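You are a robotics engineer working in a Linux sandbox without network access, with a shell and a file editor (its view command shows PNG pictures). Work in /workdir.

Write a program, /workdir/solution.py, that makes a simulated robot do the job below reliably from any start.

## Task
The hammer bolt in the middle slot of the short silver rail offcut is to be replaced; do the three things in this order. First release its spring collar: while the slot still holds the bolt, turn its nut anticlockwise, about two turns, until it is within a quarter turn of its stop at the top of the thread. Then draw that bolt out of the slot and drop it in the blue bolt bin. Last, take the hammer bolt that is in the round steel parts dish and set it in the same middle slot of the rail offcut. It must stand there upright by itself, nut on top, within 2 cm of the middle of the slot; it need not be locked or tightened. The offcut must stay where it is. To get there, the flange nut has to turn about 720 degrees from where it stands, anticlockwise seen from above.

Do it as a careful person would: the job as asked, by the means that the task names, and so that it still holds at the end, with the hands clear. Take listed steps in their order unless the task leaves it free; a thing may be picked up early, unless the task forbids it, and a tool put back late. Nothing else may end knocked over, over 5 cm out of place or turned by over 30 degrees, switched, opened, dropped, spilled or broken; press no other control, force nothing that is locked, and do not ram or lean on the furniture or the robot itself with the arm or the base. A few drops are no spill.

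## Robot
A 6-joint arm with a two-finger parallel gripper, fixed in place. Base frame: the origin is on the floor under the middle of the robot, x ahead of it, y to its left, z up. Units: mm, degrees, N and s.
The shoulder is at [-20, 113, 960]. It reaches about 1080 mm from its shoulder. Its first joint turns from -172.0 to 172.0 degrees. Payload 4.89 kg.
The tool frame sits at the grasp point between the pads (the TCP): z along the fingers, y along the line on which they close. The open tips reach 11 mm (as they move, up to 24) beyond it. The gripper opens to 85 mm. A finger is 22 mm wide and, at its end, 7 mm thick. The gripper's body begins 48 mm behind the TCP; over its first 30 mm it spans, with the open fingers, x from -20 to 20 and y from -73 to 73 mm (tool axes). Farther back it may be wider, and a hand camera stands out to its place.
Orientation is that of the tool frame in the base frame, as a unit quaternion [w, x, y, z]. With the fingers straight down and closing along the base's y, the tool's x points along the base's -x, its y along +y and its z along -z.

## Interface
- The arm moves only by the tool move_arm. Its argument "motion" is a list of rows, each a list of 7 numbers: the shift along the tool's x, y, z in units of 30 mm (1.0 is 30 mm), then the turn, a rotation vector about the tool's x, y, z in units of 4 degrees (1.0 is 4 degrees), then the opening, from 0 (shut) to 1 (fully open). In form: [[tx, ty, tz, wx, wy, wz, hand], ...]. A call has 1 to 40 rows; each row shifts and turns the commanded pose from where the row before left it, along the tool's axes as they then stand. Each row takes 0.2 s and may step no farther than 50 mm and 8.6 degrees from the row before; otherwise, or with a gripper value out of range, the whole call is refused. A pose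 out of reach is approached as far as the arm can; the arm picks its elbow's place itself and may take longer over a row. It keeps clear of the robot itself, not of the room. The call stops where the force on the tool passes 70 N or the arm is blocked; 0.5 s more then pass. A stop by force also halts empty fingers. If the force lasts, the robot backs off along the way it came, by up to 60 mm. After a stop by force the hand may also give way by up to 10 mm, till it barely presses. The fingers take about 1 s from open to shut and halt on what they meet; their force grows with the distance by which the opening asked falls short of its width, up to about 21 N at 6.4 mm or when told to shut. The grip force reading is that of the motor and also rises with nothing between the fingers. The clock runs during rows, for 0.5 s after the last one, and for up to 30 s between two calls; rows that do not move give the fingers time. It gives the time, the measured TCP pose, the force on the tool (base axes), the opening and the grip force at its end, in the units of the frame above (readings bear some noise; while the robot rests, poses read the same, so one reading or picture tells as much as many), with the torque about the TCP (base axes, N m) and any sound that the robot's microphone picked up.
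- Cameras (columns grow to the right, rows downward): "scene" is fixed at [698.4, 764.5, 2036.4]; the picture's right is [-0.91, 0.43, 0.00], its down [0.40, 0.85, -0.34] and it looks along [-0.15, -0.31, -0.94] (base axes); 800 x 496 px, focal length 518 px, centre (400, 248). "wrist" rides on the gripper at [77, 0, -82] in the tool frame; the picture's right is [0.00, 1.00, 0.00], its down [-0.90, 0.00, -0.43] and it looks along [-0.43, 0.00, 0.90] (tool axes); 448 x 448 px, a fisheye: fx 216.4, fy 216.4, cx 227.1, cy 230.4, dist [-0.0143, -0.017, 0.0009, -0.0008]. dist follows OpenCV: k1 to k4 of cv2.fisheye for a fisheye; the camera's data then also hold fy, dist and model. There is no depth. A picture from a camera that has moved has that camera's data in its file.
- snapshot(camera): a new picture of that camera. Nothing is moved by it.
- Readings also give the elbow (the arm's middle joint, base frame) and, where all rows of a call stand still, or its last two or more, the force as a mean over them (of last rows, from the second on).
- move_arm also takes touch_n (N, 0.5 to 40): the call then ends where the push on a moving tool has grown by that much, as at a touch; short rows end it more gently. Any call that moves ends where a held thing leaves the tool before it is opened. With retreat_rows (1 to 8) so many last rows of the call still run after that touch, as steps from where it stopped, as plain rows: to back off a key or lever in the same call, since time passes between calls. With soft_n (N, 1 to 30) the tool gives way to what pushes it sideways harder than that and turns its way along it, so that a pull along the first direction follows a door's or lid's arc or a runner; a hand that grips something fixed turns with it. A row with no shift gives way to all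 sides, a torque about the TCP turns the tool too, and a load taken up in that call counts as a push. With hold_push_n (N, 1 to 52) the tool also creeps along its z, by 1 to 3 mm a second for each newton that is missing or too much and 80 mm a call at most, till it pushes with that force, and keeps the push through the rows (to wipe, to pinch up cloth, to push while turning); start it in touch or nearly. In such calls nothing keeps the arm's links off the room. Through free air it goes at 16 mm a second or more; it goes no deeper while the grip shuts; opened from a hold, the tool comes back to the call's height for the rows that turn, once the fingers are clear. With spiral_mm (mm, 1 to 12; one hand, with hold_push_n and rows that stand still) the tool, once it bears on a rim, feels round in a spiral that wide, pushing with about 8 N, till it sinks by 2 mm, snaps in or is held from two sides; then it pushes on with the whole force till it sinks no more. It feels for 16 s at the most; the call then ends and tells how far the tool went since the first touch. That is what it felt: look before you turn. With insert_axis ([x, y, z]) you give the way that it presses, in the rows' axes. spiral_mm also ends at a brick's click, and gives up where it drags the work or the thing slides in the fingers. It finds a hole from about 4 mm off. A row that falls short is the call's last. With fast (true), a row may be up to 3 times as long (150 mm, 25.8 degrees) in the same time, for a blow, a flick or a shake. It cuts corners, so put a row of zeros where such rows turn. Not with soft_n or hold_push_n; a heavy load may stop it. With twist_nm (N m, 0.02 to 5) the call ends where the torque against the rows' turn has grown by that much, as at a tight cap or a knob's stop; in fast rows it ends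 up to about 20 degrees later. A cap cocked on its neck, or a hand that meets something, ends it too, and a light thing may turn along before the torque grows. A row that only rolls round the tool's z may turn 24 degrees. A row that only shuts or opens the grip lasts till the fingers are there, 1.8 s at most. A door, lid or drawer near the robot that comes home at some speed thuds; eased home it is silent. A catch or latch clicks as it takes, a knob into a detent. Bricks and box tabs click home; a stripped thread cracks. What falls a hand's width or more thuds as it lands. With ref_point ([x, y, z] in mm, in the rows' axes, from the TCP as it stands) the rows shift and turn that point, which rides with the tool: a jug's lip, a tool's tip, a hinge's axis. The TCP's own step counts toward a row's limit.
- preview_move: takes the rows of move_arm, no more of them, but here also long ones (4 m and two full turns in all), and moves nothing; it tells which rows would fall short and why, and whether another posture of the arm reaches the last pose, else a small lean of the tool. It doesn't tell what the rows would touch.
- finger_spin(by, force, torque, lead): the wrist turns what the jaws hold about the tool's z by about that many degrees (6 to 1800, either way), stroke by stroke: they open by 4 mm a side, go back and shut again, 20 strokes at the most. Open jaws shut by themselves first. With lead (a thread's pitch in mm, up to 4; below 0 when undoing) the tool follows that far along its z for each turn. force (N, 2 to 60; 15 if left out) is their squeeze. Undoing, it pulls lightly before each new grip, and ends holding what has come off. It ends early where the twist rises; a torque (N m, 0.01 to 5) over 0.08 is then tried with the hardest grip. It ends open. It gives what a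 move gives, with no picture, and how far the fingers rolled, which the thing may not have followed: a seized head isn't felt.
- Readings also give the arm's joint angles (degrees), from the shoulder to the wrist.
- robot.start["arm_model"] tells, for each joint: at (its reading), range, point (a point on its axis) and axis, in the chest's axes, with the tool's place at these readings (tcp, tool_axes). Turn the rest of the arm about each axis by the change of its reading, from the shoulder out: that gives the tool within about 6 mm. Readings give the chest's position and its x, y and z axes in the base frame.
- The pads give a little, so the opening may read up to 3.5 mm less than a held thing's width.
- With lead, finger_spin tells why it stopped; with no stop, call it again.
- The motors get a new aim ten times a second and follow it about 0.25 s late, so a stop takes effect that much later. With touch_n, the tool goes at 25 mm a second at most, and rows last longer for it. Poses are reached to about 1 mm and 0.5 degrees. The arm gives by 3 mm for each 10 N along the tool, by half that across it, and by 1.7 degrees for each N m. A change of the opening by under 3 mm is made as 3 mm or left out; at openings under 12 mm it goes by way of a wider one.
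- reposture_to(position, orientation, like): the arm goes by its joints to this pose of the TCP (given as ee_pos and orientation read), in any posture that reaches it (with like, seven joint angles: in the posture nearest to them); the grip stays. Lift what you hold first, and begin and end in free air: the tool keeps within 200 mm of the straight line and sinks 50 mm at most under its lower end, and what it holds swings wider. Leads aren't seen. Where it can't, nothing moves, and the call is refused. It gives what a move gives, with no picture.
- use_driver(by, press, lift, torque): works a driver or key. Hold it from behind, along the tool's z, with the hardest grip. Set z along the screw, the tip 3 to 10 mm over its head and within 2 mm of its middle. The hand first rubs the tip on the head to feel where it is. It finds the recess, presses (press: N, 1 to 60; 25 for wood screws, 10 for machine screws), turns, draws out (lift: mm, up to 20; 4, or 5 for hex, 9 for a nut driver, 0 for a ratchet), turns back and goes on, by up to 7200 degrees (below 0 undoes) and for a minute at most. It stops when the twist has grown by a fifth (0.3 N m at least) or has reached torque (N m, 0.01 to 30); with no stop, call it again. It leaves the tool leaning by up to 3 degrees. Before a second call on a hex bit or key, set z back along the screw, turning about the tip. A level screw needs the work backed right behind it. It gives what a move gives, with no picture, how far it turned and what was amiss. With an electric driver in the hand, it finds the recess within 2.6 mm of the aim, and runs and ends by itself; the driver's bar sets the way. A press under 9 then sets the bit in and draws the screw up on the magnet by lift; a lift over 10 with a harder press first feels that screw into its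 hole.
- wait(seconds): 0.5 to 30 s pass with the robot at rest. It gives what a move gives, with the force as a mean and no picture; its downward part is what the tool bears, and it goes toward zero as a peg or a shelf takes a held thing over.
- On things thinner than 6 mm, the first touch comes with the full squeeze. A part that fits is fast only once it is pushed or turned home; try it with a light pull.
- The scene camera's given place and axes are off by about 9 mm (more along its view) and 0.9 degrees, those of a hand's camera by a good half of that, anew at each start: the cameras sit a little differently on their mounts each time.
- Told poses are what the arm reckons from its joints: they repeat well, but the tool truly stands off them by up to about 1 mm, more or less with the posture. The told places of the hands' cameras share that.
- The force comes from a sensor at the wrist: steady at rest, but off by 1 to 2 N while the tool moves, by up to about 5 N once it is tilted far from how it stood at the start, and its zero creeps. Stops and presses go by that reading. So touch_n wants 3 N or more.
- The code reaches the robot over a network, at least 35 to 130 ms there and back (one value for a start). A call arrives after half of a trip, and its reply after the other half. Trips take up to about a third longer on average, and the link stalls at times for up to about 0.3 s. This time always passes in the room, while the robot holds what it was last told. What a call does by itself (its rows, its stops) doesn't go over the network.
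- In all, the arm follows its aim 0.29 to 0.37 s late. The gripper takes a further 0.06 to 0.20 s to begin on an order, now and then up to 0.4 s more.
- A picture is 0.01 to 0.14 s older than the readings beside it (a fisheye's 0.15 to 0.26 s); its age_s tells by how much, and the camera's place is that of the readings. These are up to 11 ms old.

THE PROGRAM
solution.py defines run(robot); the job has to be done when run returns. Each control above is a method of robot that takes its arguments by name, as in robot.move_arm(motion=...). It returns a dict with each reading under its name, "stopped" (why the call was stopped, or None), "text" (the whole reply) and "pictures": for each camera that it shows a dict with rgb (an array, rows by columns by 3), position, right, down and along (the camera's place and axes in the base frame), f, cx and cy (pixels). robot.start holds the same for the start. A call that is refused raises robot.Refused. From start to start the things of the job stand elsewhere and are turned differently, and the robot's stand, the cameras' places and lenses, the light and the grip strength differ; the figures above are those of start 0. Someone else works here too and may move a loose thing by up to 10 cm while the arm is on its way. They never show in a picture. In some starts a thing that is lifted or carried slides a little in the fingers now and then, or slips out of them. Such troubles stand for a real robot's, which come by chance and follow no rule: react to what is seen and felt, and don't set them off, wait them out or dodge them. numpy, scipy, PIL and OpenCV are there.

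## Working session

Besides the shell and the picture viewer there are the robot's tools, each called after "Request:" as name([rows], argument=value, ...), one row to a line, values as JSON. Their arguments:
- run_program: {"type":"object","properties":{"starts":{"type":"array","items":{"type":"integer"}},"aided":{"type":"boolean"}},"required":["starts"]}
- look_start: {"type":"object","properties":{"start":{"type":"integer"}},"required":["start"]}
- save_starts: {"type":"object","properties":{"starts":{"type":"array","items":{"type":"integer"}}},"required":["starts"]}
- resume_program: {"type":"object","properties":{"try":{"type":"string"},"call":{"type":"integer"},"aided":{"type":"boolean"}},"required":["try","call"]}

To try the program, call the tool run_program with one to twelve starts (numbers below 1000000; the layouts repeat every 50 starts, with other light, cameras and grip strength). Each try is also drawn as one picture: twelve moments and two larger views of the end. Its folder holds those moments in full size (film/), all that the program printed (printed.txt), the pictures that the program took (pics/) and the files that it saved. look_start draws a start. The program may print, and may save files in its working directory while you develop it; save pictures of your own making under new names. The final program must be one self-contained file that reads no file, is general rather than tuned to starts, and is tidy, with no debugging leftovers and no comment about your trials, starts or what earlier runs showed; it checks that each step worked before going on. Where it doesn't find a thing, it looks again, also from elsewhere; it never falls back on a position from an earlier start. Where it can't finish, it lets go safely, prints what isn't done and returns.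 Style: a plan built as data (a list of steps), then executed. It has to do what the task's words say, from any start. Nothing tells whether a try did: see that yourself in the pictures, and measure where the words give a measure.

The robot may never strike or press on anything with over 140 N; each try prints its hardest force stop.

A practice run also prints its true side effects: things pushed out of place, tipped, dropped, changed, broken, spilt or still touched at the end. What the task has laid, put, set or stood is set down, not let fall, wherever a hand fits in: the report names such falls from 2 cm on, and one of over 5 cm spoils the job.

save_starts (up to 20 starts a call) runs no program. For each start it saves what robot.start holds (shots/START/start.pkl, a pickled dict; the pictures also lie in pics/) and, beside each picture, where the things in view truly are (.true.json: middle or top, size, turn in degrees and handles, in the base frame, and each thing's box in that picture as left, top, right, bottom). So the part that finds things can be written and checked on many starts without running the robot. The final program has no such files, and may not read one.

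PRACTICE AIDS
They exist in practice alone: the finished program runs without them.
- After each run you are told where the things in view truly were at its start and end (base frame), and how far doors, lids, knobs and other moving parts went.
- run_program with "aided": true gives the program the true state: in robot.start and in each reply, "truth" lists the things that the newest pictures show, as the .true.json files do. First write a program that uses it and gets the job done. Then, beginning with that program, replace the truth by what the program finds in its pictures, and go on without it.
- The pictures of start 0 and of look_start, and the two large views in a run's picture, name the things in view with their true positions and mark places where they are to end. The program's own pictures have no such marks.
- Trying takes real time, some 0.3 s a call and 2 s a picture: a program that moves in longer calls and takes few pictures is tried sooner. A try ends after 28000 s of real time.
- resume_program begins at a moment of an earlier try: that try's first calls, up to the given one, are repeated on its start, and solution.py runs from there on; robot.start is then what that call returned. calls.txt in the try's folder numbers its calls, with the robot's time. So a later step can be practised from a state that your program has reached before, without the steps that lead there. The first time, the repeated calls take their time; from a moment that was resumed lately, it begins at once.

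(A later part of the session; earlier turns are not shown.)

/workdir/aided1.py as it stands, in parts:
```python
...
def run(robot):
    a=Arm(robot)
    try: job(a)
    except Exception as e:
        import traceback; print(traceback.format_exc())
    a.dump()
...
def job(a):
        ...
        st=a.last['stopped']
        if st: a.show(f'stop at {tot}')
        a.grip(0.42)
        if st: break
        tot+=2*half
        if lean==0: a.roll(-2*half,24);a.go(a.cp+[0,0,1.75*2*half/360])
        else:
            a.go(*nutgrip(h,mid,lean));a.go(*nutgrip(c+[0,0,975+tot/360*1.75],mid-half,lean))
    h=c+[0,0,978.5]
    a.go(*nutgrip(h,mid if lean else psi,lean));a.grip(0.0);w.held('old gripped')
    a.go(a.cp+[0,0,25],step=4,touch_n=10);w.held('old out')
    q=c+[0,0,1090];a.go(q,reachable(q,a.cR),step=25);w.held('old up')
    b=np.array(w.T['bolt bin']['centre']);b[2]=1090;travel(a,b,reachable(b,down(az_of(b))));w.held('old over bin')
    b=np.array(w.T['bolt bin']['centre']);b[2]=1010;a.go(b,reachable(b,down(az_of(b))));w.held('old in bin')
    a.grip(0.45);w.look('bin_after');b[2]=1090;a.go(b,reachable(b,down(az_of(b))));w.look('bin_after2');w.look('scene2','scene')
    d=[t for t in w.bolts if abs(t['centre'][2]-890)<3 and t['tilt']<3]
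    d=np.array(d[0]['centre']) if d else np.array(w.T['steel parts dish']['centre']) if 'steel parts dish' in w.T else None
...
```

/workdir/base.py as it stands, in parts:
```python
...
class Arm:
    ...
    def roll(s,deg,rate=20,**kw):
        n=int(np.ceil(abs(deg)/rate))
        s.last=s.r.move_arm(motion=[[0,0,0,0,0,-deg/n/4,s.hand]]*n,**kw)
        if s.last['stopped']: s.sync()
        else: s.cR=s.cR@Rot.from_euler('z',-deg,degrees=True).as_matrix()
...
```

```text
truly, parts that move: flange nut turns from 0 (shut) to 3703 (open) degrees: 720 at the start, 720 to 720 on the way, 720 at the end; flange nut turns from 0 (shut) to 3703 (open) degrees: 0 at the start, 0 to 0 on the way, 0 at the end; sprung washer slides from 0 (shut) to 18 (open) mm: -0 at the start, -0 to -0 on the way, -0 at the end; flange nut turns from 0 (shut) to 3703 (open) degrees: 603.6 at the start, 602.7 to 603.6 on the way, 602.7 at the end; flange nut turns from 0 (shut) to 3703 (open) degrees: 484.4 at the start, 364 to 484.4 on the way, 364 at the end; flange nut turns from 0 (shut) to 3703 (open) degrees: 244.4 at the start, 244.3 to 244.4 on the way, 244.3 at the end; flange nut turns from 0 (shut) to 3703 (open) degrees: 123.9 at the start, 123.8 to 123.9 on the way, 123.8 at the end; flange nut turns from 0 (shut) to 3703 (open) degrees: 4.3 at the start, 3.8 to 4.3 on the way, 3.8 at the end
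lean 0
stop at 720 t 74.2 p [320.4, 661.4, 999.3] err [0. 0. 0.] [0. 0. 0.] F [-0.7, -0.2, 0.6] M [0.06, -0.08, -0.13] w 18.4 ff 23.4 j6 34.0 stop stopped in row 3: the torque grew by the amount asked; the commanded pose is now the measured one
old gripped t 77.8 in hand [-0.4 -0.3 35.1] yaw 16.0 tilt 0 w 18.0 None
old out t 80.0 in hand [-0.8 -0.4 35.4] yaw 16.0 tilt 0 w 18.0 None
old up t 81.4 in hand [-0.7  0.  34.7] yaw 16.0 tilt 0 w 18.0 None
old over bin t 85.0 in hand [-1.2 -0.5 35.7] yaw 22.0 tilt 18 w 18.0 None
old in bin t 86.2 in hand [-0.9 -0.6 35.5] yaw 22.0 tilt 12 w 18.0 None
spare [370.0, 440.0, 890.0] 0.0
new gripped t 114.9 in hand [-2.1  0.5 36.5] yaw 0.0 tilt 1 w 19.6 None
new lifted t 116.5 in hand [-2.5 -0.4 36.9] yaw 0.0 tilt 1 w 19.6 None
new up t 118.3 in hand [-2.6 -0.2 36.2] yaw 0.0 tilt 1 w 19.6 None
new over t 121.2 in hand [-2.3 -0.  36.8] yaw 17.0 tilt 1 w 19.6 None
new pre t 122.8 in hand [-2.7 -0.3 36.8] yaw 2.0 tilt 1 w 18.0 None
depth [ 0.2  0.4 12.6]
new in t 125.1 in hand [-3.  -0.3 36.8] yaw 2.0 tilt 1 w 18.0 stopped in row 8: the force on the tool changed by as much as was asked; the commanded pose now lies on the row's line, as far along as the tool got

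start 4: the program ran to its end; ended at 134 s after 98 calls; force stops 0; side effects: none; picture: runs/007_start4/film.png
truly, at the start (base frame, mm): flange nut middle [295.0, 741.0, 975.0], turned to 720.0 degrees (shut 0.0, open 3703.0); hammer bolt middle [295.0, 741.0, 965.0], turned -143.0 degrees; bolt bin middle [654.0, 393.0, 912.0], turned -118.0 degrees; hammer bolt middle [370.0, 390.0, 890.0], turned 0.0 degrees; rail offcut middle [295.0, 741.0, 900.0], turned -143.0 degrees; flange nut middle [370.0, 390.0, 904.0], turned to 0.0 degrees (shut 0.0, open 3703.0)
truly, at the end (base frame, mm): flange nut middle [269.0, 853.0, 862.0], turned to 2.7 degrees (shut 0.0, open 3703.0); hammer bolt middle [276.0, 842.0, 865.0], turned -169.0 degrees; bolt bin middle [654.0, 393.0, 912.0], turned -118.0 degrees; hammer bolt middle [370.0, 390.0, 890.0], turned 0.0 degrees; rail offcut middle [295.0, 741.0, 900.0], turned -143.0 degrees; sprung washer middle [282.0, 832.0, 867.0], slid to -0.0 (shut 0.0, open 18.0); slotted rail middle [241.0, 1000.0, 900.0], turned 0.0 degrees; angle connector middle [-27.0, 1016.0, 916.0], turned 0.0 degrees; flange nut middle [370.0, 390.0, 904.0], turned to 0.0 degrees (shut 0.0, open 3703.0); sprung washer middle [370.0, 390.0, 878.0], slid to -0.0 (shut 0.0, open 18.0); steel parts dish middle [370.0, 390.0, 871.0], turned 0.0 degrees
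truly, parts that move: flange nut turns from 0 (shut) to 3703 (open) degrees: 720 at the start, 720 to 720 on the way, 720 at the end; flange nut turns from 0 (shut) to 3703 (open) degrees: 0 at the start, 0 to 0 on the way, 0 at the end; sprung washer slides from 0 (shut) to 18 (open) mm: -0 at the start, -0 to -0 on the way, -0 at the end; flange nut turns from 0 (shut) to 3703 (open) degrees: 720 at the start, 719.8 to 720 on the way, 719.8 at the end; flange nut turns from 0 (shut) to 3703 (open) degrees: 719.9 at the start, 600.1 to 719.9 on the way, 600.1 at the end; flange nut turns from 0 (shut) to 3703 (open) degrees: 719.8 at the start, 600.1 to 719.8 on the way, 600.1 at the end; flange nut turns from 0 (shut) to 3703 (open) degrees: 482.5 at the start, 361.8 to 482.5 on the way, 361.8 at the end; flange nut turns from 0 (shut) to 3703 (open) degrees: 362.4 at the start, 361.8 to 362.4 on the way, 361.8 at the end
lean 0
old gripped t 81.2 in hand [ 0.1  0.5 36.1] yaw -143.0 tilt 0 w 20.3 None
old out t 83.5 in hand [ 0.6 -0.1 36.6] yaw -143.0 tilt 1 w 20.3 None
old up t 85.0 in hand [ 0.5  0.1 36.2] yaw -143.0 tilt 1 w 20.3 None
old over bin t 86.5 in hand [ 0.5  0.4 36. ] yaw -144.0 tilt 1 w 20.3 None
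old in bin t 87.8 in hand [-0.1  0.5 36.7] yaw -138.0 tilt 1 w 20.3 None
spare [370.0, 390.0, 890.0] 0.0
new gripped t 117.4 in hand [-32.6 304.6  59.7] yaw -169.0 tilt 103 w 0.0 None
new lifted t 119.3 in hand [-32.9 305.3  99.3] yaw -169.0 tilt 103 w 0.0 None
new up t 121.1 in hand [-31.8 305.9 208.8] yaw -169.0 tilt 103 w 0.0 None
new over t 124.8 in hand [ -57.9 -101.   205.2] yaw -169.0 tilt 103 w 0.0 None
new pre t 126.5 in hand [ -58.4 -101.5  154. ] yaw -169.0 tilt 103 w 0.0 None
depth [-107.    23.    -7.2]
new in t 130.8 in hand [ -58.  -101.8  128.4] yaw -169.0 tilt 103 w 0.0 None

start 5: the program ran to its end; ended at 138 s after 96 calls; force stops 0; side effects: bolt was dropped, not set down; picture: runs/007_start5/film.png
truly, at the start (base frame, mm): flange nut middle [777.0, 302.0, 975.0], turned to 720.0 degrees (shut 0.0, open 3703.0); hammer bolt middle [777.0, 302.0, 965.0], turned 97.0 degrees; bolt bin middle [911.0, -220.0, 912.0], turned -119.0 degrees; rail offcut middle [777.0, 302.0, 900.0], turned 97.0 degrees
truly, at the end (base frame, mm): flange nut middle [761.0, 381.0, 961.0], turned to 0.0 degrees (shut 0.0, open 3703.0); hammer bolt middle [767.0, 393.0, 965.0], turned 92.0 degrees; bolt bin middle [911.0, -220.0, 912.0], turned -119.0 degrees; hammer bolt middle [704.0, 334.0, 865.0], turned 91.0 degrees; rail offcut middle [777.0, 302.0, 900.0], turned 97.0 degrees; sprung washer middle [772.0, 403.0, 967.0], slid to -0.0 (shut 0.0, open 18.0); flange nut middle [712.0, 323.0, 862.0], turned to 0.0 degrees (shut 0.0, open 3703.0); sprung washer middle [697.0, 343.0, 867.0], slid to -0.0 (shut 0.0, open 18.0); slotted rail middle [984.0, 502.0, 900.0], turned -45.0 degrees; steel parts dish middle [643.0, -21.0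, 871.0], turned -45.0 degrees; angle connector middle [805.0, 703.0, 916.0], turned -45.0 degrees
truly, parts that move: flange nut turns from 0 (shut) to 3703 (open) degrees: 720 at the start, 720 to 720 on the way, 720 at the end; flange nut turns from 0 (shut) to 3703 (open) degrees: 720 at the start, 720 to 720 on the way, 720 at the end; sprung washer slides from 0 (shut) to 18 (open) mm: -0 at the start, -0 to -0 on the way, -0 at the end; flange nut turns from 0 (shut) to 3703 (open) degrees: 0 at the start, 0 to 0 on the way, 0 at the end; flange nut turns from 0 (shut) to 3703 (open) degrees: 720 at the start, 720 to 720 on the way, 720 at the end; flange nut turns from 0 (shut) to 3703 (open) degrees: 603.3 at the start, 603 to 603.3 on the way, 603 at the end; flange nut turns from 0 (shut) to 3703 (open) degrees: 602.5 at the start, 602.5 to 602.5 on the way, 602.5 at the end; flange nut turns from 0 (shut) to 3703 (open) degrees: 482.2 at the start, 482.1 to 482.2 on the way, 482.1 at the end
lean 0
stop at 720 t 75.3 p [776.8, 301.2, 998.9] err [0. 0. 0.] [0. 0. 0.] F [-0.4, 0.9, -0.1] M [-0.03, -0.1, -0.01] w 19.9 ff 35.9 j6 29.0 stop stopped in row 3: the torque grew by the amount asked; the commanded pose is now the measured one
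old gripped t 82.0 in hand [ 1.5 -0.9 34.9] yaw 96.0 tilt 0 w 18.1 None
old out t 84.3 in hand [ 1.7 -0.8 35.1] yaw 96.0 tilt 0 w 18.1 None
old up t 85.7 in hand [ 1.7 -0.7 38.3] yaw 96.0 tilt 0 w 17.6 None
STOP travel t 87.5 p [816.6, 139.1, 1089.9] err [0. 0. 0.] [0. 0. 0.] F [-0.1, 0.1, -0.4] M [-0.03, -0.01, -0.03] w 0.0 ff 29.2 j6 -59.2 stop stopped in row 6: the held thing left the tool; the commanded pose is now the measured one
2]
elbow: [306.9, 6.9, 1306.1]
joints allow a turn about the tool's z of: [230.0, -110.0]
chest position: [-0.1, 0.2, 960.1]
chest axes: [[1.0, 0.0001, 0.0001], [-0.0001, 1.0, -0.0001], [-0.0001, 0.0001, 1.0]]
stopped in row 6: the held thing left the tool; the commanded pose is now the measured one
old over bin t 87.5 in hand [-113.6  103.8  126.8] yaw 79.0 tilt 103 w 0.0 stopped in row 6: the held thing left the tool; the commanded pose is now the measured one
old in bin t 90.6 in hand [320.4 442.9  21.1] yaw -23.0 tilt 103 w 0.0 None
spare [643.0, -21.0, 890.0] -45.0
new gripped t 120.2 in hand [ 0.  -0.2 36.2] yaw -45.0 tilt 1 w 19.5 None
new lifted t 121.9 in hand [ 0.5  0.7 36.2] yaw -60.0 tilt 2 w 18.1 None
new up t 123.8 in hand [ 0.8  0.1 36.9] yaw -60.0 tilt 2 w 18.1 None
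STOP travel t 129.1 p [773.4, 292.7, 1071.0] err [0. 0. 0.] [0. 0. 0.] F [1.0, 0.3, -0.9] M [-0.04, 0.14, 0.01] w 0.0 ff 29.6 j6 -80.8 stop stopped in row 18: the held thing left the tool; the commanded pose is now the measured one
.1, -80.8]
elbow: [321.0, 64.0, 1289.1]
joints allow a turn about the tool's z of: [250.0, -90.0]
chest position: [-0.0, 0.1, 960.1]
chest axes: [[1.0, 0.0, 0.0], [0.0, 1.0, 0.0], [0.0, 0.0, 1.0]]
heard: thud
stopped in row 18: the held thing left the tool; the commanded pose is now the measured one
new over t 129.1 in hand [-84.6 -17.3 105.9] yaw 133.0 tilt 103 w 0.0 stopped in row 18: the held thing left the tool; the commanded pose is now the measured one
new pre t 130.8 in hand [-91.6  -1.9  55.3] yaw 92.0 tilt 104 w 0.0 None
depth [-0.1  0.1 -5.3]
new in t 135.1 in hand [-91.4  -1.5  29.9] yaw 92.0 tilt 104 w 0.0 None

start 6: the program ran to its end; ended at 129 s after 96 calls; force stops 0; side effects: none; picture: runs/007_start6/film.png
truly, at the start (base frame, mm): flange nut middle [229.0, 684.0, 975.0], turned to 720.0 degrees (shut 0.0, open 3703.0); hammer bolt middle [229.0, 684.0, 965.0], turned -145.0 degrees; bolt bin middle [869.0, 405.0, 912.0], turned 177.0 degrees; rail offcut middle [229.0, 684.0, 900.0], turned -145.0 degrees
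truly, at the end (base frame, mm): flange nut middle [909.0, 488.0, 866.0], turned to 0.0 degrees (shut 0.0, open 3703.0); hammer bolt middle [897.0, 494.0, 869.0], turned 14.0 degrees; bolt bin middle [874.0, 405.0, 912.0], turned 176.0 degrees; hammer bolt middle [230.0, 684.0, 965.0], turned 34.0 degrees; rail offcut middle [229.0, 684.0, 900.0], turned -145.0 degrees; flange nut middle [230.0, 684.0, 979.0], turned to 0.0 degrees (shut 0.0, open 3703.0); sprung washer middle [230.0, 684.0, 953.0], slid to -0.0 (shut 0.0, open 18.0); steel parts dish middle [420.0, 440.0, 871.0], turned 0.0 degrees; slotted rail middle [291.0, 1050.0, 900.0], turned 0.0 degrees
truly, parts that move: flange nut turns from 0 (shut) to 3703 (open) degrees: 720 at the start, 0 to 720 on the way, 0 at the end; flange nut turns from 0 (shut) to 3703 (open) degrees: 720 at the start, 720 to 720 on the way, 720 at the end; sprung washer slides from 0 (shut) to 18 (open) mm: -0 at the start, -0 to -0 on the way, -0 at the end; flange nut turns from 0 (shut) to 3703 (open) degrees: 0 at the start, 0 to 0 on the way, 0 at the end; flange nut turns from 0 (shut) to 3703 (open) degrees: 602.9 at the start, 602.7 to 602.9 on the way, 602.7 at the end; flange nut turns from 0 (shut) to 3703 (open) degrees: 482.9 at the start, 363 to 482.9 on the way, 363 at the end; flange nut turns from 0 (shut) to 3703 (open) degrees: 243.4 at the start, 123.4 to 243.4 on the way, 123.4 at the end; flange nut turns from 0 (shut) to 3703 (open) degrees: 3.5 at the start, -0 to 3.5 on the way, -0 at the end
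lean 0
stop at 720 t 72.0 p [228.7, 684.1, 999.7] err [0. 0. 0.] [0. 0. 0.] F [0.2, -0.1, -0.3] M [0.01, 0.04, -0.03] w 18.2 ff 33.7 j6 24.7 stop stopped in row 3: the torque grew by the amount asked; the commanded pose is now the measured one
old gripped t 75.6 in hand [-0.2 -0.3 34.8] yaw -144.0 tilt 0 w 17.9 None
old out t 77.7 in hand [-0.2 -0.4 35.4] yaw -144.0 tilt 0 w 17.9 None
old up t 79.1 in hand [ 0.2 -0.3 35.1] yaw -144.0 tilt 0 w 17.9 None
old over bin t 83.5 in hand [ 0.4 -0.5 34.9] yaw -162.0 tilt 15 w 17.9 None
old in bin t 84.7 in hand [-0.3 -0.2 35.5] yaw -162.0 tilt 10 w 17.9 None
MOVED bin_after 86.0 bolt bin [869.0, 405.0, 912.0] 177.0 [874.0, 405.0, 912.0] 176.0
spare [420.0, 440.0, 890.0] 0.0
new gripped t 113.9 in hand [-0.6  0.  37.2] yaw 0.0 tilt 2 w 19.8 None
new lifted t 115.4 in hand [-0.6  0.2 37.6] yaw 0.0 tilt 2 w 19.8 None
new up t 117.2 in hand [-0.6  0.1 36.8] yaw 0.0 tilt 2 w 19.8 None
new over t 120.7 in hand [-0.4  0.1 36.7] yaw 35.0 tilt 2 w 19.8 None
new pre t 122.2 in hand [-0.8 -0.5 37. ] yaw 35.0 tilt 1 w 19.8 None
depth [-0.1 -0.1  2.3]
new in t 126.0 in hand [-1.1 -0.5 37.5] yaw 34.0 tilt 1 w 19.8 stopped in row 16: the force on the tool changed by as much as was asked; the commanded pose now lies on the row's line, as far along as the tool got

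start 7: the program ran to its end; ended at 125 s after 98 calls; force stops 0; side effects: none; picture: runs/007_start7/film.png
truly, at the start (base frame, mm): flange nut middle [806.0, 68.0, 975.0], turned to 720.0 degrees (shut 0.0, open 3703.0); hammer bolt middle [806.0, 68.0, 965.0], turned -88.0 degrees; bolt bin middle [475.0, -79.0, 912.0], turned 2.0 degrees; hammer bolt middle [490.0, 130.0, 890.0], turned -90.0 degrees; rail offcut middle [806.0, 68.0, 900.0], turned -88.0 degrees; flange nut middle [490.0, 130.0, 904.0], turned to 0.0 degrees (shut 0.0, open 3703.0); sprung washer middle [490.0, 130.0, 878.0], slid to -0.0 (shut 0.0, open 18.0); steel parts dish middle [490.0, 130.0, 871.0], turned -90.0 degrees
truly, at the end (base frame, mm): flange nut middle [898.0, 40.0, 890.0], turned to 5.0 degrees (shut 0.0, open 3703.0); hammer bolt middle [898.0, 40.0, 876.0], turned -44.0 degrees; bolt bin middle [475.0, -79.0, 912.0], turned 2.0 degrees; hammer bolt middle [490.0, 130.0, 890.0], turned -90.0 degrees; rail offcut middle [806.0, 68.0, 900.0], turned -88.0 degrees; sprung washer middle [898.0, 40.0, 864.0], slid to -0.0 (shut 0.0, open 18.0); slotted rail middle [1100.0, 258.0, 900.0], turned -90.0 degrees; marker pen middle [780.0, -190.0, 859.0], turned -65.0 degrees; sprung washer middle [490.0, 130.0, 878.0], slid to -0.0 (shut 0.0, open 18.0); angle connector middle [1116.0, 527.0, 916.0], turned -90.0 degrees; steel parts dish middle [490.0, 130.0, 871.0], turned -90.0 degrees; short bracket middle [920.0, -230.0, 856.0], turned -20.0 degrees
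truly, parts that move: flange nut turns from 0 (shut) to 3703 (open) degrees: 720 at the start, 720 to 720 on the way, 720 at the end; flange nut turns from 0 (shut) to 3703 (open) degrees: 0 at the start, 0 to 0 on the way, 0 at the end; sprung washer slides from 0 (shut) to 18 (open) mm: -0 at the start, -0 to -0 on the way, -0 at the end; flange nut turns from 0 (shut) to 3703 (open) degrees: 720 at the start, 601.9 to 720 on the way, 601.9 at the end; flange nut turns from 0 (shut) to 3703 (open) degrees: 720 at the start, 720 to 720 on the way, 720 at the end; flange nut turns from 0 (shut) to 3703 (open) degrees: 720 at the start, 720 to 720 on the way, 720 at the end; flange nut turns from 0 (shut) to 3703 (open) degrees: 720 at the start, 720 to 720 on the way, 720 at the end; flange nut turns from 0 (shut) to 3703 (open) degrees: 482.7 at the start, 363 to 482.7 on the way, 363 at the end
lean 0
old gripped t 75.8 in hand [ 0.1 -0.2 36.6] yaw -85.0 tilt 0 w 20.4 None
old out t 78.0 in hand [ 0.2 -0.4 36.8] yaw -85.0 tilt 0 w 20.4 None
old up t 79.3 in hand [-0.2 -0.3 36.7] yaw -85.0 tilt 0 w 20.4 None
old over bin t 81.1 in hand [ 0.1 -0.5 35.9] yaw -69.0 tilt 0 w 20.4 None
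old in bin t 82.4 in hand [ 0.  -0.1 36.2] yaw -69.0 tilt 0 w 20.4 None
spare [490.0, 130.0, 890.0] -90.0
new gripped t 110.0 in hand [209.2 -67.3  34.8] yaw -90.0 tilt 0 w 0.0 None
new lifted t 111.6 in hand [209.4 -66.6  74.9] yaw -90.0 tilt 0 w 0.0 None
new up t 113.4 in hand [209.4 -66.9 185.3] yaw -90.0 tilt 0 w 0.0 None
new over t 116.7 in hand [-100.3 -100.3  199. ] yaw -44.0 tilt 0 w 0.0 None
new pre t 118.3 in hand [-100.5  -99.   148.7] yaw -44.0 tilt 0 w 0.0 None
depth [ 82.  113.4  -1.4]
new in t 122.5 in hand [-100.4  -99.5  123.3] yaw -44.0 tilt 0 w 0.0 None

start 8: the program ran to its end; ended at 235 s after 164 calls; force stops 0; side effects: none; picture: runs/007_start8/film.png
truly, at the start (base frame, mm): flange nut middle [467.0, 842.0, 975.0], turned to 720.0 degrees (shut 0.0, open 3703.0); hammer bolt middle [467.0, 842.0, 965.0], turned -159.0 degrees; bolt bin middle [748.0, 414.0, 912.0], turned 88.0 degrees; rail offcut middle [467.0, 842.0, 900.0], turned -159.0 degrees; flange nut middle [420.0, 440.0, 904.0], turned to 0.0 degrees (shut 0.0, open 3703.0)
truly, at the end (base frame, mm): flange nut middle [694.0, 440.0, 866.0], turned to 0.0 degrees (shut 0.0, open 3703.0); hammer bolt middle [691.0, 454.0, 869.0], turned 32.0 degrees; bolt bin middle [746.0, 415.0, 912.0], turned 88.0 degrees; hammer bolt middle [463.0, 813.0, 965.0], turned 1.0 degrees; rail offcut middle [467.0, 842.0, 900.0], turned -159.0 degrees; sprung washer middle [462.0, 825.0, 967.0], slid to -0.0 (shut 0.0, open 18.0); flange nut middle [463.0, 800.0, 962.0], turned to 0.7 degrees (shut 0.0, open 3703.0); slotted rail middle [291.0, 1050.0, 900.0], turned 0.0 degrees; marker pen middle [740.0, 730.0, 859.0], turned 25.0 degrees; short bracket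 middle [780.0, 870.0, 856.0], turned 70.0 degrees; ring spanner middle [753.0, 646.0, 854.0], turned 12.0 degrees; steel parts dish middle [420.0, 440.0, 871.0], turned 0.0 degrees
truly, parts that move: flange nut turns from 0 (shut) to 3703 (open) degrees: 720 at the start, 720 to 720 on the way, 720 at the end; flange nut turns from 0 (shut) to 3703 (open) degrees: 0 at the start, 0 to 0 on the way, 0 at the end; flange nut turns from 0 (shut) to 3703 (open) degrees: 720 at the start, 720 to 720 on the way, 720 at the end; sprung washer slides from 0 (shut) to 18 (open) mm: -0 at the start, -0 to -0 on the way, -0 at the end; flange nut turns from 0 (shut) to 3703 (open) degrees: 708.1 at the start, 663 to 708.1 on the way, 663 at the end; flange nut turns from 0 (shut) to 3703 (open) degrees: 663 at the start, 618.4 to 663 on the way, 618.4 at the end; flange nut turns from 0 (shut) to 3703 (open) degrees: 603.4 at the start, 545 to 603.4 on the way, 545 at the end; flange nut turns from 0 (shut) to 3703 (open) degrees: 603.4 at the start, 545 to 603.4 on the way, 545 at the end
lean 24
stop at 720 t 177.1 p [457.9, 833.3, 1006.0] err [0. 0. 0.] [0. 0. 0.] F [1.2, -0.7, 1.3] M [0.13, 0.07, 0.03] w 18.5 ff 37.0 j6 -31.7 stop stopped in row 4: the torque grew by the amount asked; the commanded pose is now the measured one
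old gripped t 181.1 in hand [ 6.9 -0.  38.2] yaw -159.0 tilt 1 w 18.0 None
old out t 183.3 in hand [ 6.9  0.3 38.1] yaw -159.0 tilt 1 w 18.0 None
old up t 185.0 in hand [ 7.1  0.6 38.6] yaw -159.0 tilt 1 w 18.0 None
old over bin t 189.4 in hand [ 7.   0.9 37.8] yaw 139.0 tilt 23 w 18.0 None
old in bin t 191.6 in hand [ 7.3  0.3 38.1] yaw 139.0 tilt 23 w 18.0 None
MOVED bin_after 193.1 bolt bin [748.0, 414.0, 912.0] 88.0 [746.0, 415.0, 912.0] 88.0
spare [420.0, 440.0, 890.0] 0.0
new gripped t 220.7 in hand [ 6.7 -0.4 41.8] yaw -2.0 tilt 2 w 18.0 None
new lifted t 222.4 in hand [ 2.5  1.8 46.8] yaw -26.0 tilt 15 w 11.5 None
new up t 224.3 in hand [ 2.3  1.6 47.5] yaw -26.0 tilt 15 w 11.5 None
new over t 228.4 in hand [ 2.8  1.8 48.2] yaw -5.0 tilt 15 w 11.5 None
new pre t 230.1 in hand [ 2.4  1.7 47.2] yaw -5.0 tilt 15 w 11.5 None
depth [ 0.2 -0.4 18.4]
new in t 231.9 in hand [ 2.1  1.6 46.6] yaw -5.0 tilt 15 w 11.5 stopped in row 6: the force on the tool changed by as much as was asked; the commanded pose now lies on the row's line, as far along as the tool got

start 9: the program ran to its end; ended at 128 s after 96 calls; force stops 0; side effects: none; picture: runs/007_start9/film.png
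truly, at the start (base frame, mm): flange nut middle [239.0, 488.0, 975.0], turned to 720.0 degrees (shut 0.0, open 3703.0); hammer bolt middle [239.0, 488.0, 965.0], turned -107.0 degrees; bolt bin middle [732.0, 371.0, 912.0], turned -174.0 degrees; rail offcut middle [239.0, 488.0, 900.0], turned -107.0 degrees
truly, at the end (base frame, mm): flange nut middle [730.0, 367.0, 894.0], turned to 9.7 degrees (shut 0.0, open 3703.0); bolt bin middle [732.0, 371.0, 912.0], turned -174.0 degrees; hammer bolt middle [239.0, 491.0, 965.0], turned 72.0 degrees; rail offcut middle [239.0, 488.0, 900.0], turned -107.0 degrees; flange nut middle [239.0, 491.0, 979.0], turned to 0.0 degrees (shut 0.0, open 3703.0); sprung washer middle [239.0, 491.0, 953.0], slid to -0.0 (shut 0.0, open 18.0); steel parts dish middle [420.0, 390.0, 871.0], turned 0.0 degrees
truly, parts that move: flange nut turns from 0 (shut) to 3703 (open) degrees: 720 at the start, 0 to 720 on the way, 0 at the end; flange nut turns from 0 (shut) to 3703 (open) degrees: 720 at the start, 720 to 720 on the way, 720 at the end; sprung washer slides from 0 (shut) to 18 (open) mm: -0 at the start, -0 to -0 on the way, -0 at the end; flange nut turns from 0 (shut) to 3703 (open) degrees: 0 at the start, 0 to 0 on the way, 0 at the end; flange nut turns from 0 (shut) to 3703 (open) degrees: 720 at the start, 720 to 720 on the way, 720 at the end; flange nut turns from 0 (shut) to 3703 (open) degrees: 602.3 at the start, 602.2 to 602.3 on the way, 602.2 at the end; flange nut turns from 0 (shut) to 3703 (open) degrees: 602.2 at the start, 602.2 to 602.2 on the way, 602.2 at the end; flange nut turns from 0 (shut) to 3703 (open) degrees: 483.7 at the start, 362.8 to 483.7 on the way, 362.8 at the end
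lean 0
stop at 720 t 73.4 p [238.4, 487.6, 999.1] err [0. 0. 0.] [0. 0. 0.] F [0.4, -0.2, 0.3] M [0.04, -0.01, 0.01] w 20.0 ff 22.0 j6 35.1 stop stopped in row 3: the torque grew by the amount asked; the commanded pose is now the measured one
old gripped t 78.1 in hand [ 0.2 -0.  35.2] yaw -110.0 tilt 0 w 19.6 None
old out t 80.2 in hand [ 0.1 -0.1 35.6] yaw -110.0 tilt 0 w 19.6 None
old up t 81.6 in hand [ 0.7 -0.6 35.4] yaw -97.0 tilt 0 w 18.0 None
old over bin t 85.0 in hand [ 0.4  0.3 36.4] yaw -151.0 tilt 0 w 18.0 None
old in bin t 86.2 in hand [-0.1 -0.1 35.8] yaw -151.0 tilt 0 w 18.0 None
spare [420.0, 390.0, 890.0] 0.0
new gripped t 113.9 in hand [-1.2  0.5 37.5] yaw 0.0 tilt 2 w 19.6 None
new lifted t 115.5 in hand [-1.1  0.4 37.8] yaw 0.0 tilt 2 w 19.6 None
new up t 117.2 in hand [-1.1  0.1 37.6] yaw 0.0 tilt 2 w 19.6 None
new over t 120.9 in hand [-0.8 -0.2 37.8] yaw 73.0 tilt 2 w 19.6 None
new pre t 122.5 in hand [-1.5  0.6 37.4] yaw 73.0 tilt 2 w 19.6 None
depth [ 0.5  1.  13. ]
new in t 124.9 in hand [-0.7  0.8 37.2] yaw 73.0 tilt 2 w 19.6 stopped in row 9: the force on the tool changed by as much as was asked; the commanded pose now lies on the row's line, as far along as the tool got

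start 10: the program ran to its end; ended at 129 s after 96 calls; force stops 0; side effects: none; picture: runs/007_start10/film.png
truly, at the start (base frame, mm): flange nut middle [672.0, 497.0, 975.0], turned to 720.0 degrees (shut 0.0, open 3703.0); hammer bolt middle [672.0, 497.0, 965.0], turned -27.0 degrees; bolt bin middle [556.0, -6.0, 912.0], turned 49.0 degrees; hammer bolt middle [396.0, 226.0, 890.0], turned -45.0 degrees; rail offcut middle [672.0, 497.0, 900.0], turned -27.0 degrees
truly, at the end (base frame, mm): flange nut middle [555.0, -6.0, 894.0], turned to 0.0 degrees (shut 0.0, open 3703.0); hammer bolt middle [555.0, -6.0, 880.0], turned -16.0 degrees; bolt bin middle [556.0, -6.0, 913.0], turned 49.0 degrees; hammer bolt middle [674.0, 497.0, 976.0], turned -41.0 degrees; rail offcut middle [672.0, 497.0, 900.0], turned -27.0 degrees; flange nut middle [674.0, 497.0, 990.0], turned to 0.0 degrees (shut 0.0, open 3703.0); sprung washer middle [674.0, 498.0, 964.0], slid to -0.0 (shut 0.0, open 18.0); slotted rail middle [736.0, 749.0, 900.0], turned -45.0 degrees; marker pen middle [827.0, 205.0, 859.0], turned -20.0 degrees; short bracket middle [955.0, 276.0, 856.0], turned 25.0 degrees; ring spanner middle [777.0, 136.0, 854.0], turned -33.0 degrees; steel parts dish middle [396.0, 226.0, 871.0], turned -45.0 degrees
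truly, parts that move: flange nut turns from 0 (shut) to 3703 (open) degrees: 720 at the start, 0 to 720 on the way, 0 at the end; flange nut turns from 0 (shut) to 3703 (open) degrees: 720 at the start, 720 to 720 on the way, 720 at the end; sprung washer slides from 0 (shut) to 18 (open) mm: -0 at the start, -0 to -0 on the way, -0 at the end; flange nut turns from 0 (shut) to 3703 (open) degrees: 0 at the start, 0 to 0 on the way, 0 at the end; flange nut turns from 0 (shut) to 3703 (open) degrees: 720 at the start, 720 to 720 on the way, 720 at the end; flange nut turns from 0 (shut) to 3703 (open) degrees: 603.2 at the start, 603.2 to 603.2 on the way, 603.2 at the end; flange nut turns from 0 (shut) to 3703 (open) degrees: 481.7 at the start, 361.6 to 481.7 on the way, 361.6 at the end; flange nut turns from 0 (shut) to 3703 (open) degrees: 481.2 at the start, 481.2 to 481.2 on the way, 481.2 at the end
lean 0
stop at 720 t 75.8 p [672.1, 497.4, 1000.4] err [0. 0. 0.] [0. 0. 0.] F [-0.4, 1.4, 0.4] M [-0.1, -0.05, -0.14] w 18.5 ff 40.0 j6 50.8 stop stopped in row 2: the torque grew by the amount asked; the commanded pose is now the measured one
old gripped t 79.4 in hand [-0.1 -0.5 35.6] yaw -27.0 tilt 0 w 18.2 None
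old out t 81.7 in hand [ 0.3  0.1 35.9] yaw -27.0 tilt 0 w 18.2 None
old up t 83.2 in hand [ 0.   0.2 35.1] yaw -27.0 tilt 0 w 18.2 None
old over bin t 86.7 in hand [-0.1  0.2 41.4] yaw -16.0 tilt 0 w 17.5 None
old in bin t 87.9 in hand [ 0.3  0.  41.4] yaw -16.0 tilt 0 w 17.5 None
spare [396.0, 226.0, 890.0] -45.0
new gripped t 116.5 in hand [-0.2 -0.1 37. ] yaw -45.0 tilt 1 w 19.5 None
new lifted t 118.1 in hand [ 0.3 -0.3 37.3] yaw -59.0 tilt 1 w 18.2 None
new up t 119.8 in hand [-0.  -0.3 37.2] yaw -59.0 tilt 1 w 18.2 None
new over t 123.6 in hand [-0.8  1.1 48.4] yaw -40.0 tilt 3 w 11.2 None
new pre t 125.1 in hand [-0.3  0.5 49. ] yaw -40.0 tilt 2 w 11.2 None
depth [ 0.2 -0.2 24.6]
new in t 126.5 in hand [-0.4  0.5 48.8] yaw -41.0 tilt 2 w 11.2 stopped in row 4: the force on the tool changed by as much as was asked; the commanded pose now lies on the row's line, as far along as the tool got

start 11: the program ran to its end; ended at 90 s after 67 calls; force stops 0; side effects: none; picture: runs/007_start11/film.png
truly, at the start (base frame, mm): flange nut middle [246.0, 764.0, 975.0], turned to 720.0 degrees (shut 0.0, open 3703.0); hammer bolt middle [246.0, 764.0, 965.0], turned -12.0 degrees; bolt bin middle [963.0, 433.0, 912.0], turned -85.0 degrees; hammer bolt middle [470.0, 440.0, 890.0], turned 0.0 degrees; rail offcut middle [246.0, 764.0, 900.0], turned -12.0 degrees; flange nut middle [470.0, 440.0, 904.0], turned to 0.0 degrees (shut 0.0, open 3703.0)
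truly, at the end (base frame, mm): flange nut middle [247.0, 790.0, 990.0], turned to 2.6 degrees (shut 0.0, open 3703.0); bolt bin middle [963.0, 433.0, 912.0], turned -85.0 degrees; rail offcut middle [246.0, 764.0, 900.0], turned -12.0 degrees
truly, parts that move: flange nut turns from 0 (shut) to 3703 (open) degrees: 720 at the start, 720 to 720 on the way, 720 at the end; flange nut turns from 0 (shut) to 3703 (open) degrees: 0 at the start, 0 to 0 on the way, 0 at the end; flange nut turns from 0 (shut) to 3703 (open) degrees: 720 at the start, 2.6 to 720 on the way, 2.6 at the end; sprung washer slides from 0 (shut) to 18 (open) mm: -0 at the start, -0 to -0 on the way, -0 at the end; flange nut turns from 0 (shut) to 3703 (open) degrees: 720 at the start, 720 to 720 on the way, 720 at the end; flange nut turns from 0 (shut) to 3703 (open) degrees: 720 at the start, 720 to 720 on the way, 720 at the end; flange nut turns from 0 (shut) to 3703 (open) degrees: 720 at the start, 720 to 720 on the way, 720 at the end; flange nut turns from 0 (shut) to 3703 (open) degrees: 602.6 at the start, 602.6 to 602.6 on the way, 602.6 at the end
lean 0
old gripped t 77.0 in hand [ 0.5  0.2 38.2] yaw -9.0 tilt 0 w 19.7 None
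old out t 79.2 in hand [ 0.5  0.2 37.7] yaw -10.0 tilt 0 w 19.7 None
old up t 80.6 in hand [ 0.7  0.2 38.2] yaw -10.0 tilt 0 w 19.7 None
old over bin t 82.2 in hand [ 0.1  0.  38. ] yaw -7.0 tilt 4 w 19.7 None
old in bin t 83.5 in hand [-0.4  0.2 38.5] yaw -7.0 tilt 2 w 19.7 None
Traceback (most recent call last):
  File "solution.py", line 95, in run
    try: job(a)
         ~~~^^^
  File "solution.py", line 151, in job
    b=w.bolt(d+[0,0,890]);d=np.array(b['centre']);d[2]=0;print('spare',b['centre'],b['yaw'])
                                     ~^^^^^^^^^^
TypeError: 'NoneType' object is not subscriptable
```

```bash
cd /workdir; python3 - <<'E'
import pickle,numpy as np
from base import *
for s in (4,11):
    L=pickle.load(open(f'runs/007_start{s}/log.pkl','rb'))
    for l in L[4:10]:
        st=l['state'];print(s,l['tag'],st['t'],st['ee_pos'],st['orientation'],st['joint angles'][-1],st['stopped'])
E
sed -n 22,48p runs/007_start4/calls.txt | tr '\n' ';'; cat > trace.py <<'E'
class Trace:
    def __init__(s,r):
        s.r=r; s.start=r.start; s.Refused=r.Refused; s.f=open('trace.txt','w'); s.n=0
    def __getattr__(s,name):
        def call(**k):
            r=getattr(s.r,name)(**k); s.n+=1
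            kk={a:b for a,b in k.items() if a!='motion'}
            if 'motion' in k:
                m=np.array(k['motion']); kk['rows']=len(m); kk['sum']=(m.sum(0)[:6]*[30,30,30,4,4,4]).round(1).tolist(); kk['h']=round(float(m[-1,6]),2)
            if 'ee_pos' in r:
                Q=Rot.from_quat(np.roll(r['orientation'],-1)).as_matrix()
                known={'stopped','text','t','ee_pos','orientation','ft_force','moment','gripper_width','finger_force','joint angles','elbow',"joints allow a turn about the tool's z of",'chest position','chest axes','truth','pictures','mean force'}
                print(s.n,name,kk,'-> t',r['t'],r['ee_pos'],'az',round(np.degrees(np.arctan2(-Q[0,1],Q[1,1])),1),'tilt',round(np.degrees(np.arccos(min(1,-Q[2,2]))),1),'F',r['ft_force'],'M',r['moment'],'w',r['gripper_width'],r['finger_force'],'j6',r['joint angles'][-1],(r['stopped'] or '')[:70],{a:b for a,b in r.items() if a not in known} or '',file=s.f,flush=True)
            else: print(s.n,name,kk,r['text'][:200] if name!='snapshot' else '',file=s.f,flush=True)
            return r
        return call
E
cat base.py trace.py aided1.py | sed 's/a=Arm(robot)/a=Arm(Trace(robot))/; s/^    h=c+\[0,0,978.5\]/    return/' > solution.py
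```

```text
4 nut_pre 20.2 [294.3, 741.7, 1032.8] [0.0, 0.875, 0.485, 0.0] -175.4 None
4 old gripped 81.2 [293.8, 741.6, 1001.1] [0.001, 1.0, -0.018, 0.001] -115.2 None
4 old out 83.5 [293.3, 742.0, 1026.6] [0.001, 1.0, -0.018, 0.001] -115.2 None
4 old up 85.0 [293.4, 742.2, 1091.2] [0.001, 1.0, -0.018, 0.001] -115.2 None
4 old over bin 86.5 [284.2, 808.3, 1091.0] [-0.002, 0.999, -0.032, 0.004] -110.9 None
4 old in bin 87.8 [284.8, 808.4, 1010.7] [-0.001, 0.999, -0.032, 0.004] -110.9 None
11 nut_pre 20.9 [246.0, 764.2, 1034.2] [0.002, 0.858, 0.513, 0.0] -175.2 None
11 old gripped 77.0 [244.6, 764.6, 1003.2] [-0.001, 0.875, -0.484, 0.004] -55.3 None
11 old out 79.2 [244.7, 764.6, 1027.7] [0.0, 0.875, -0.484, 0.003] -55.3 None
11 old up 80.6 [244.6, 764.8, 1092.2] [0.0, 0.875, -0.484, 0.003] -55.3 None
11 old over bin 82.2 [220.6, 832.3, 1091.9] [-0.011, 0.885, -0.464, -0.03] -55.6 None
11 old in bin 83.5 [246.9, 792.4, 1028.5] [0.015, 0.886, -0.464, 0.015] -57.0 None
22 33.8 s move_arm;23 35.6 s move_arm;24 36.5 s move_arm;25 38.0 s move_arm;26 40.4 s move_arm;27 42.1 s move_arm;28 44.0 s move_arm;29 44.9 s move_arm;30 46.4 s move_arm;31 48.8 s move_arm;32 50.1 s move_arm;33 51.9 s move_arm;34 52.8 s move_arm;35 54.4 s move_arm;36 57.1 s move_arm;37 58.4 s move_arm;38 60.2 s move_arm;39 61.1 s move_arm;40 62.9 s move_arm;41 65.6 s move_arm;42 66.9 s move_arm;43 68.7 s move_arm;44 69.6 s move_arm;45 70.9 s move_arm;46 73.3 s move_arm;47 74.6 s move_arm;48 76.3 s move_arm;
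```

Request:
run_program(starts=[4], aided=true)

```text
start 4: the program ran to its end; ended at 76 s after 49 calls; force stops 0; side effects: none; picture: runs/008_start4/film.png
truly, at the start (base frame, mm): flange nut middle [295.0, 741.0, 975.0], turned to 720.0 degrees (shut 0.0, open 3703.0); hammer bolt middle [295.0, 741.0, 965.0], turned -143.0 degrees; bolt bin middle [654.0, 393.0, 912.0], turned -118.0 degrees; hammer bolt middle [370.0, 390.0, 890.0], turned 0.0 degrees; rail offcut middle [295.0, 741.0, 900.0], turned -143.0 degrees; flange nut middle [370.0, 390.0, 904.0], turned to 0.0 degrees (shut 0.0, open 3703.0)
truly, at the end (base frame, mm): flange nut middle [294.0, 741.0, 979.0], turned to 1.5 degrees (shut 0.0, open 3703.0); hammer bolt middle [294.0, 741.0, 965.0], turned -143.0 degrees; bolt bin middle [654.0, 393.0, 912.0], turned -118.0 degrees; hammer bolt middle [370.0, 390.0, 890.0], turned 0.0 degrees; rail offcut middle [295.0, 741.0, 900.0], turned -143.0 degrees; sprung washer middle [294.0, 741.0, 953.0], slid to -0.0 (shut 0.0, open 18.0); slotted rail middle [241.0, 1000.0, 900.0], turned 0.0 degrees; flange nut middle [370.0, 390.0, 904.0], turned to 0.0 degrees (shut 0.0, open 3703.0); sprung washer middle [370.0, 390.0, 878.0], slid to -0.0 (shut 0.0, open 18.0); steel parts dish middle [370.0, 390.0, 871.0], turned 0.0 degrees; marker pen middle [690.0, 680.0, 859.0], turned 25.0 degrees; angle connector middle [-27.0, 1016.0, 916.0], turned 0.0 degrees
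truly, parts that move: flange nut turns from 0 (shut) to 3703 (open) degrees: 720 at the start, 720 to 720 on the way, 720 at the end; flange nut turns from 0 (shut) to 3703 (open) degrees: 0 at the start, 0 to 0 on the way, 0 at the end; sprung washer slides from 0 (shut) to 18 (open) mm: -0 at the start, -0 to -0 on the way, -0 at the end; flange nut turns from 0 (shut) to 3703 (open) degrees: 720 at the start, 599.8 to 720 on the way, 599.8 at the end; flange nut turns from 0 (shut) to 3703 (open) degrees: 720 at the start, 720 to 720 on the way, 720 at the end; flange nut turns from 0 (shut) to 3703 (open) degrees: 599.8 at the start, 599.8 to 599.8 on the way, 599.8 at the end; flange nut turns from 0 (shut) to 3703 (open) degrees: 480.8 at the start, 360.8 to 480.8 on the way, 360.8 at the end; flange nut turns from 0 (shut) to 3703 (open) degrees: 361.4 at the start, 361.4 to 361.4 on the way, 361.4 at the end
lean 0
```

```bash
cd /workdir; tail -n 12 runs/008_start4/trace.txt | cut -c1-330
```

```text
38 move_arm {'rows': 5, 'sum': [0.0, 0.0, 0.0, 0.0, 0.0, 120.0], 'h': 0.42} -> t 59.4 [293.4, 742.0, 1000.1] az 117.9 tilt 0.5 F [0.6, -0.2, -0.1] M [0.0, 0.08, -0.01] w 36.0 0.2 j6 -55.2  
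39 move_arm {'rows': 1, 'sum': [0.0, 0.0, -0.6, 0.0, 0.0, 0.0], 'h': 0.42} -> t 60.3 [293.4, 742.2, 1001.3] az 118.2 tilt 0.5 F [0.6, -0.1, -0.5] M [0.01, 0.07, 0.0] w 36.0 0.0 j6 -55.4  
40 move_arm {'rows': 1, 'sum': [0.0, 0.0, 0.0, 0.0, 0.0, 0.0], 'h': 0.0} -> t 61.8 [293.4, 742.2, 1001.4] az 118.2 tilt 0.5 F [0.6, -0.2, -0.2] M [0.01, 0.08, -0.01] w 20.3 44.0 j6 -55.4  
41 move_arm {'twist_nm': 0.12, 'rows': 8, 'sum': [0.0, 0.0, 0.0, 0.0, 0.0, -120.0], 'h': 0.0} -> t 64.2 [293.5, 741.3, 1001.8] az -121.8 tilt 0.6 F [0.6, -1.2, -0.1] M [0.03, 0.03, -0.01] w 20.3 44.0 j6 -175.3  
42 move_arm {'rows': 1, 'sum': [0.0, 0.0, 0.0, 0.0, 0.0, 0.0], 'h': 0.42} -> t 65.5 [293.9, 741.7, 1001.6] az -122.0 tilt 0.5 F [0.6, -0.2, -0.1] M [0.03, 0.09, 0.0] w 36.0 0.1 j6 -175.3  
43 move_arm {'rows': 5, 'sum': [0.0, 0.0, 0.0, 0.0, 0.0, 120.0], 'h': 0.42} -> t 67.2 [293.6, 742.0, 1001.6] az 117.9 tilt 0.2 F [0.2, -0.6, -0.4] M [0.08, 0.04, 0.01] w 36.0 0.1 j6 -55.2  
44 move_arm {'rows': 1, 'sum': [0.0, 0.0, -0.6, 0.0, 0.0, 0.0], 'h': 0.42} -> t 68.2 [293.7, 742.0, 1001.5] az 118.2 tilt 0.2 F [0.6, -0.8, -0.7] M [0.11, 0.09, 0.01] w 36.0 0.0 j6 -55.5  
45 move_arm {'rows': 1, 'sum': [0.0, 0.0, 0.0, 0.0, 0.0, 0.0], 'h': 0.0} -> t 69.5 [293.8, 742.0, 1001.6] az 118.2 tilt 0.3 F [0.9, -0.6, -0.4] M [0.1, 0.07, 0.02] w 20.3 43.6 j6 -55.5  
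46 move_arm {'twist_nm': 0.12, 'rows': 8, 'sum': [0.0, 0.0, 0.0, 0.0, 0.0, -120.0], 'h': 0.0} -> t 72.3 [293.2, 741.5, 1001.7] az -121.9 tilt 0.6 F [2.4, -1.5, -0.4] M [-0.11, 0.05, -0.02] w 20.3 43.6 j6 -175.3  
47 move_arm {'rows': 1, 'sum': [0.0, 0.0, 0.0, 0.0, 0.0, 0.0], 'h': 0.42} -> t 73.6 [293.4, 742.3, 1001.9] az -121.8 tilt 0.3 F [0.8, 0.2, 0.0] M [-0.05, 0.1, -0.01] w 36.0 0.1 j6 -175.4  
48 move_arm {'rows': 5, 'sum': [0.0, 0.0, 0.0, 0.0, 0.0, 120.0], 'h': 0.42} -> t 75.3 [293.4, 742.3, 1001.5] az 117.9 tilt 0.5 F [0.6, -0.6, -0.2] M [0.07, 0.1, 0.0] w 36.0 0.2 j6 -55.1  
49 move_arm {'rows': 1, 'sum': [0.0, 0.0, -0.6, 0.0, 0.0, 0.0], 'h': 0.42} -> t 76.3 [293.6, 742.3, 1002.5] az 118.0 tilt 0.5 F [0.7, -0.6, -0.1] M [0.08, 0.11, 0.0] w 36.0 0.1 j6 -55.3  
```

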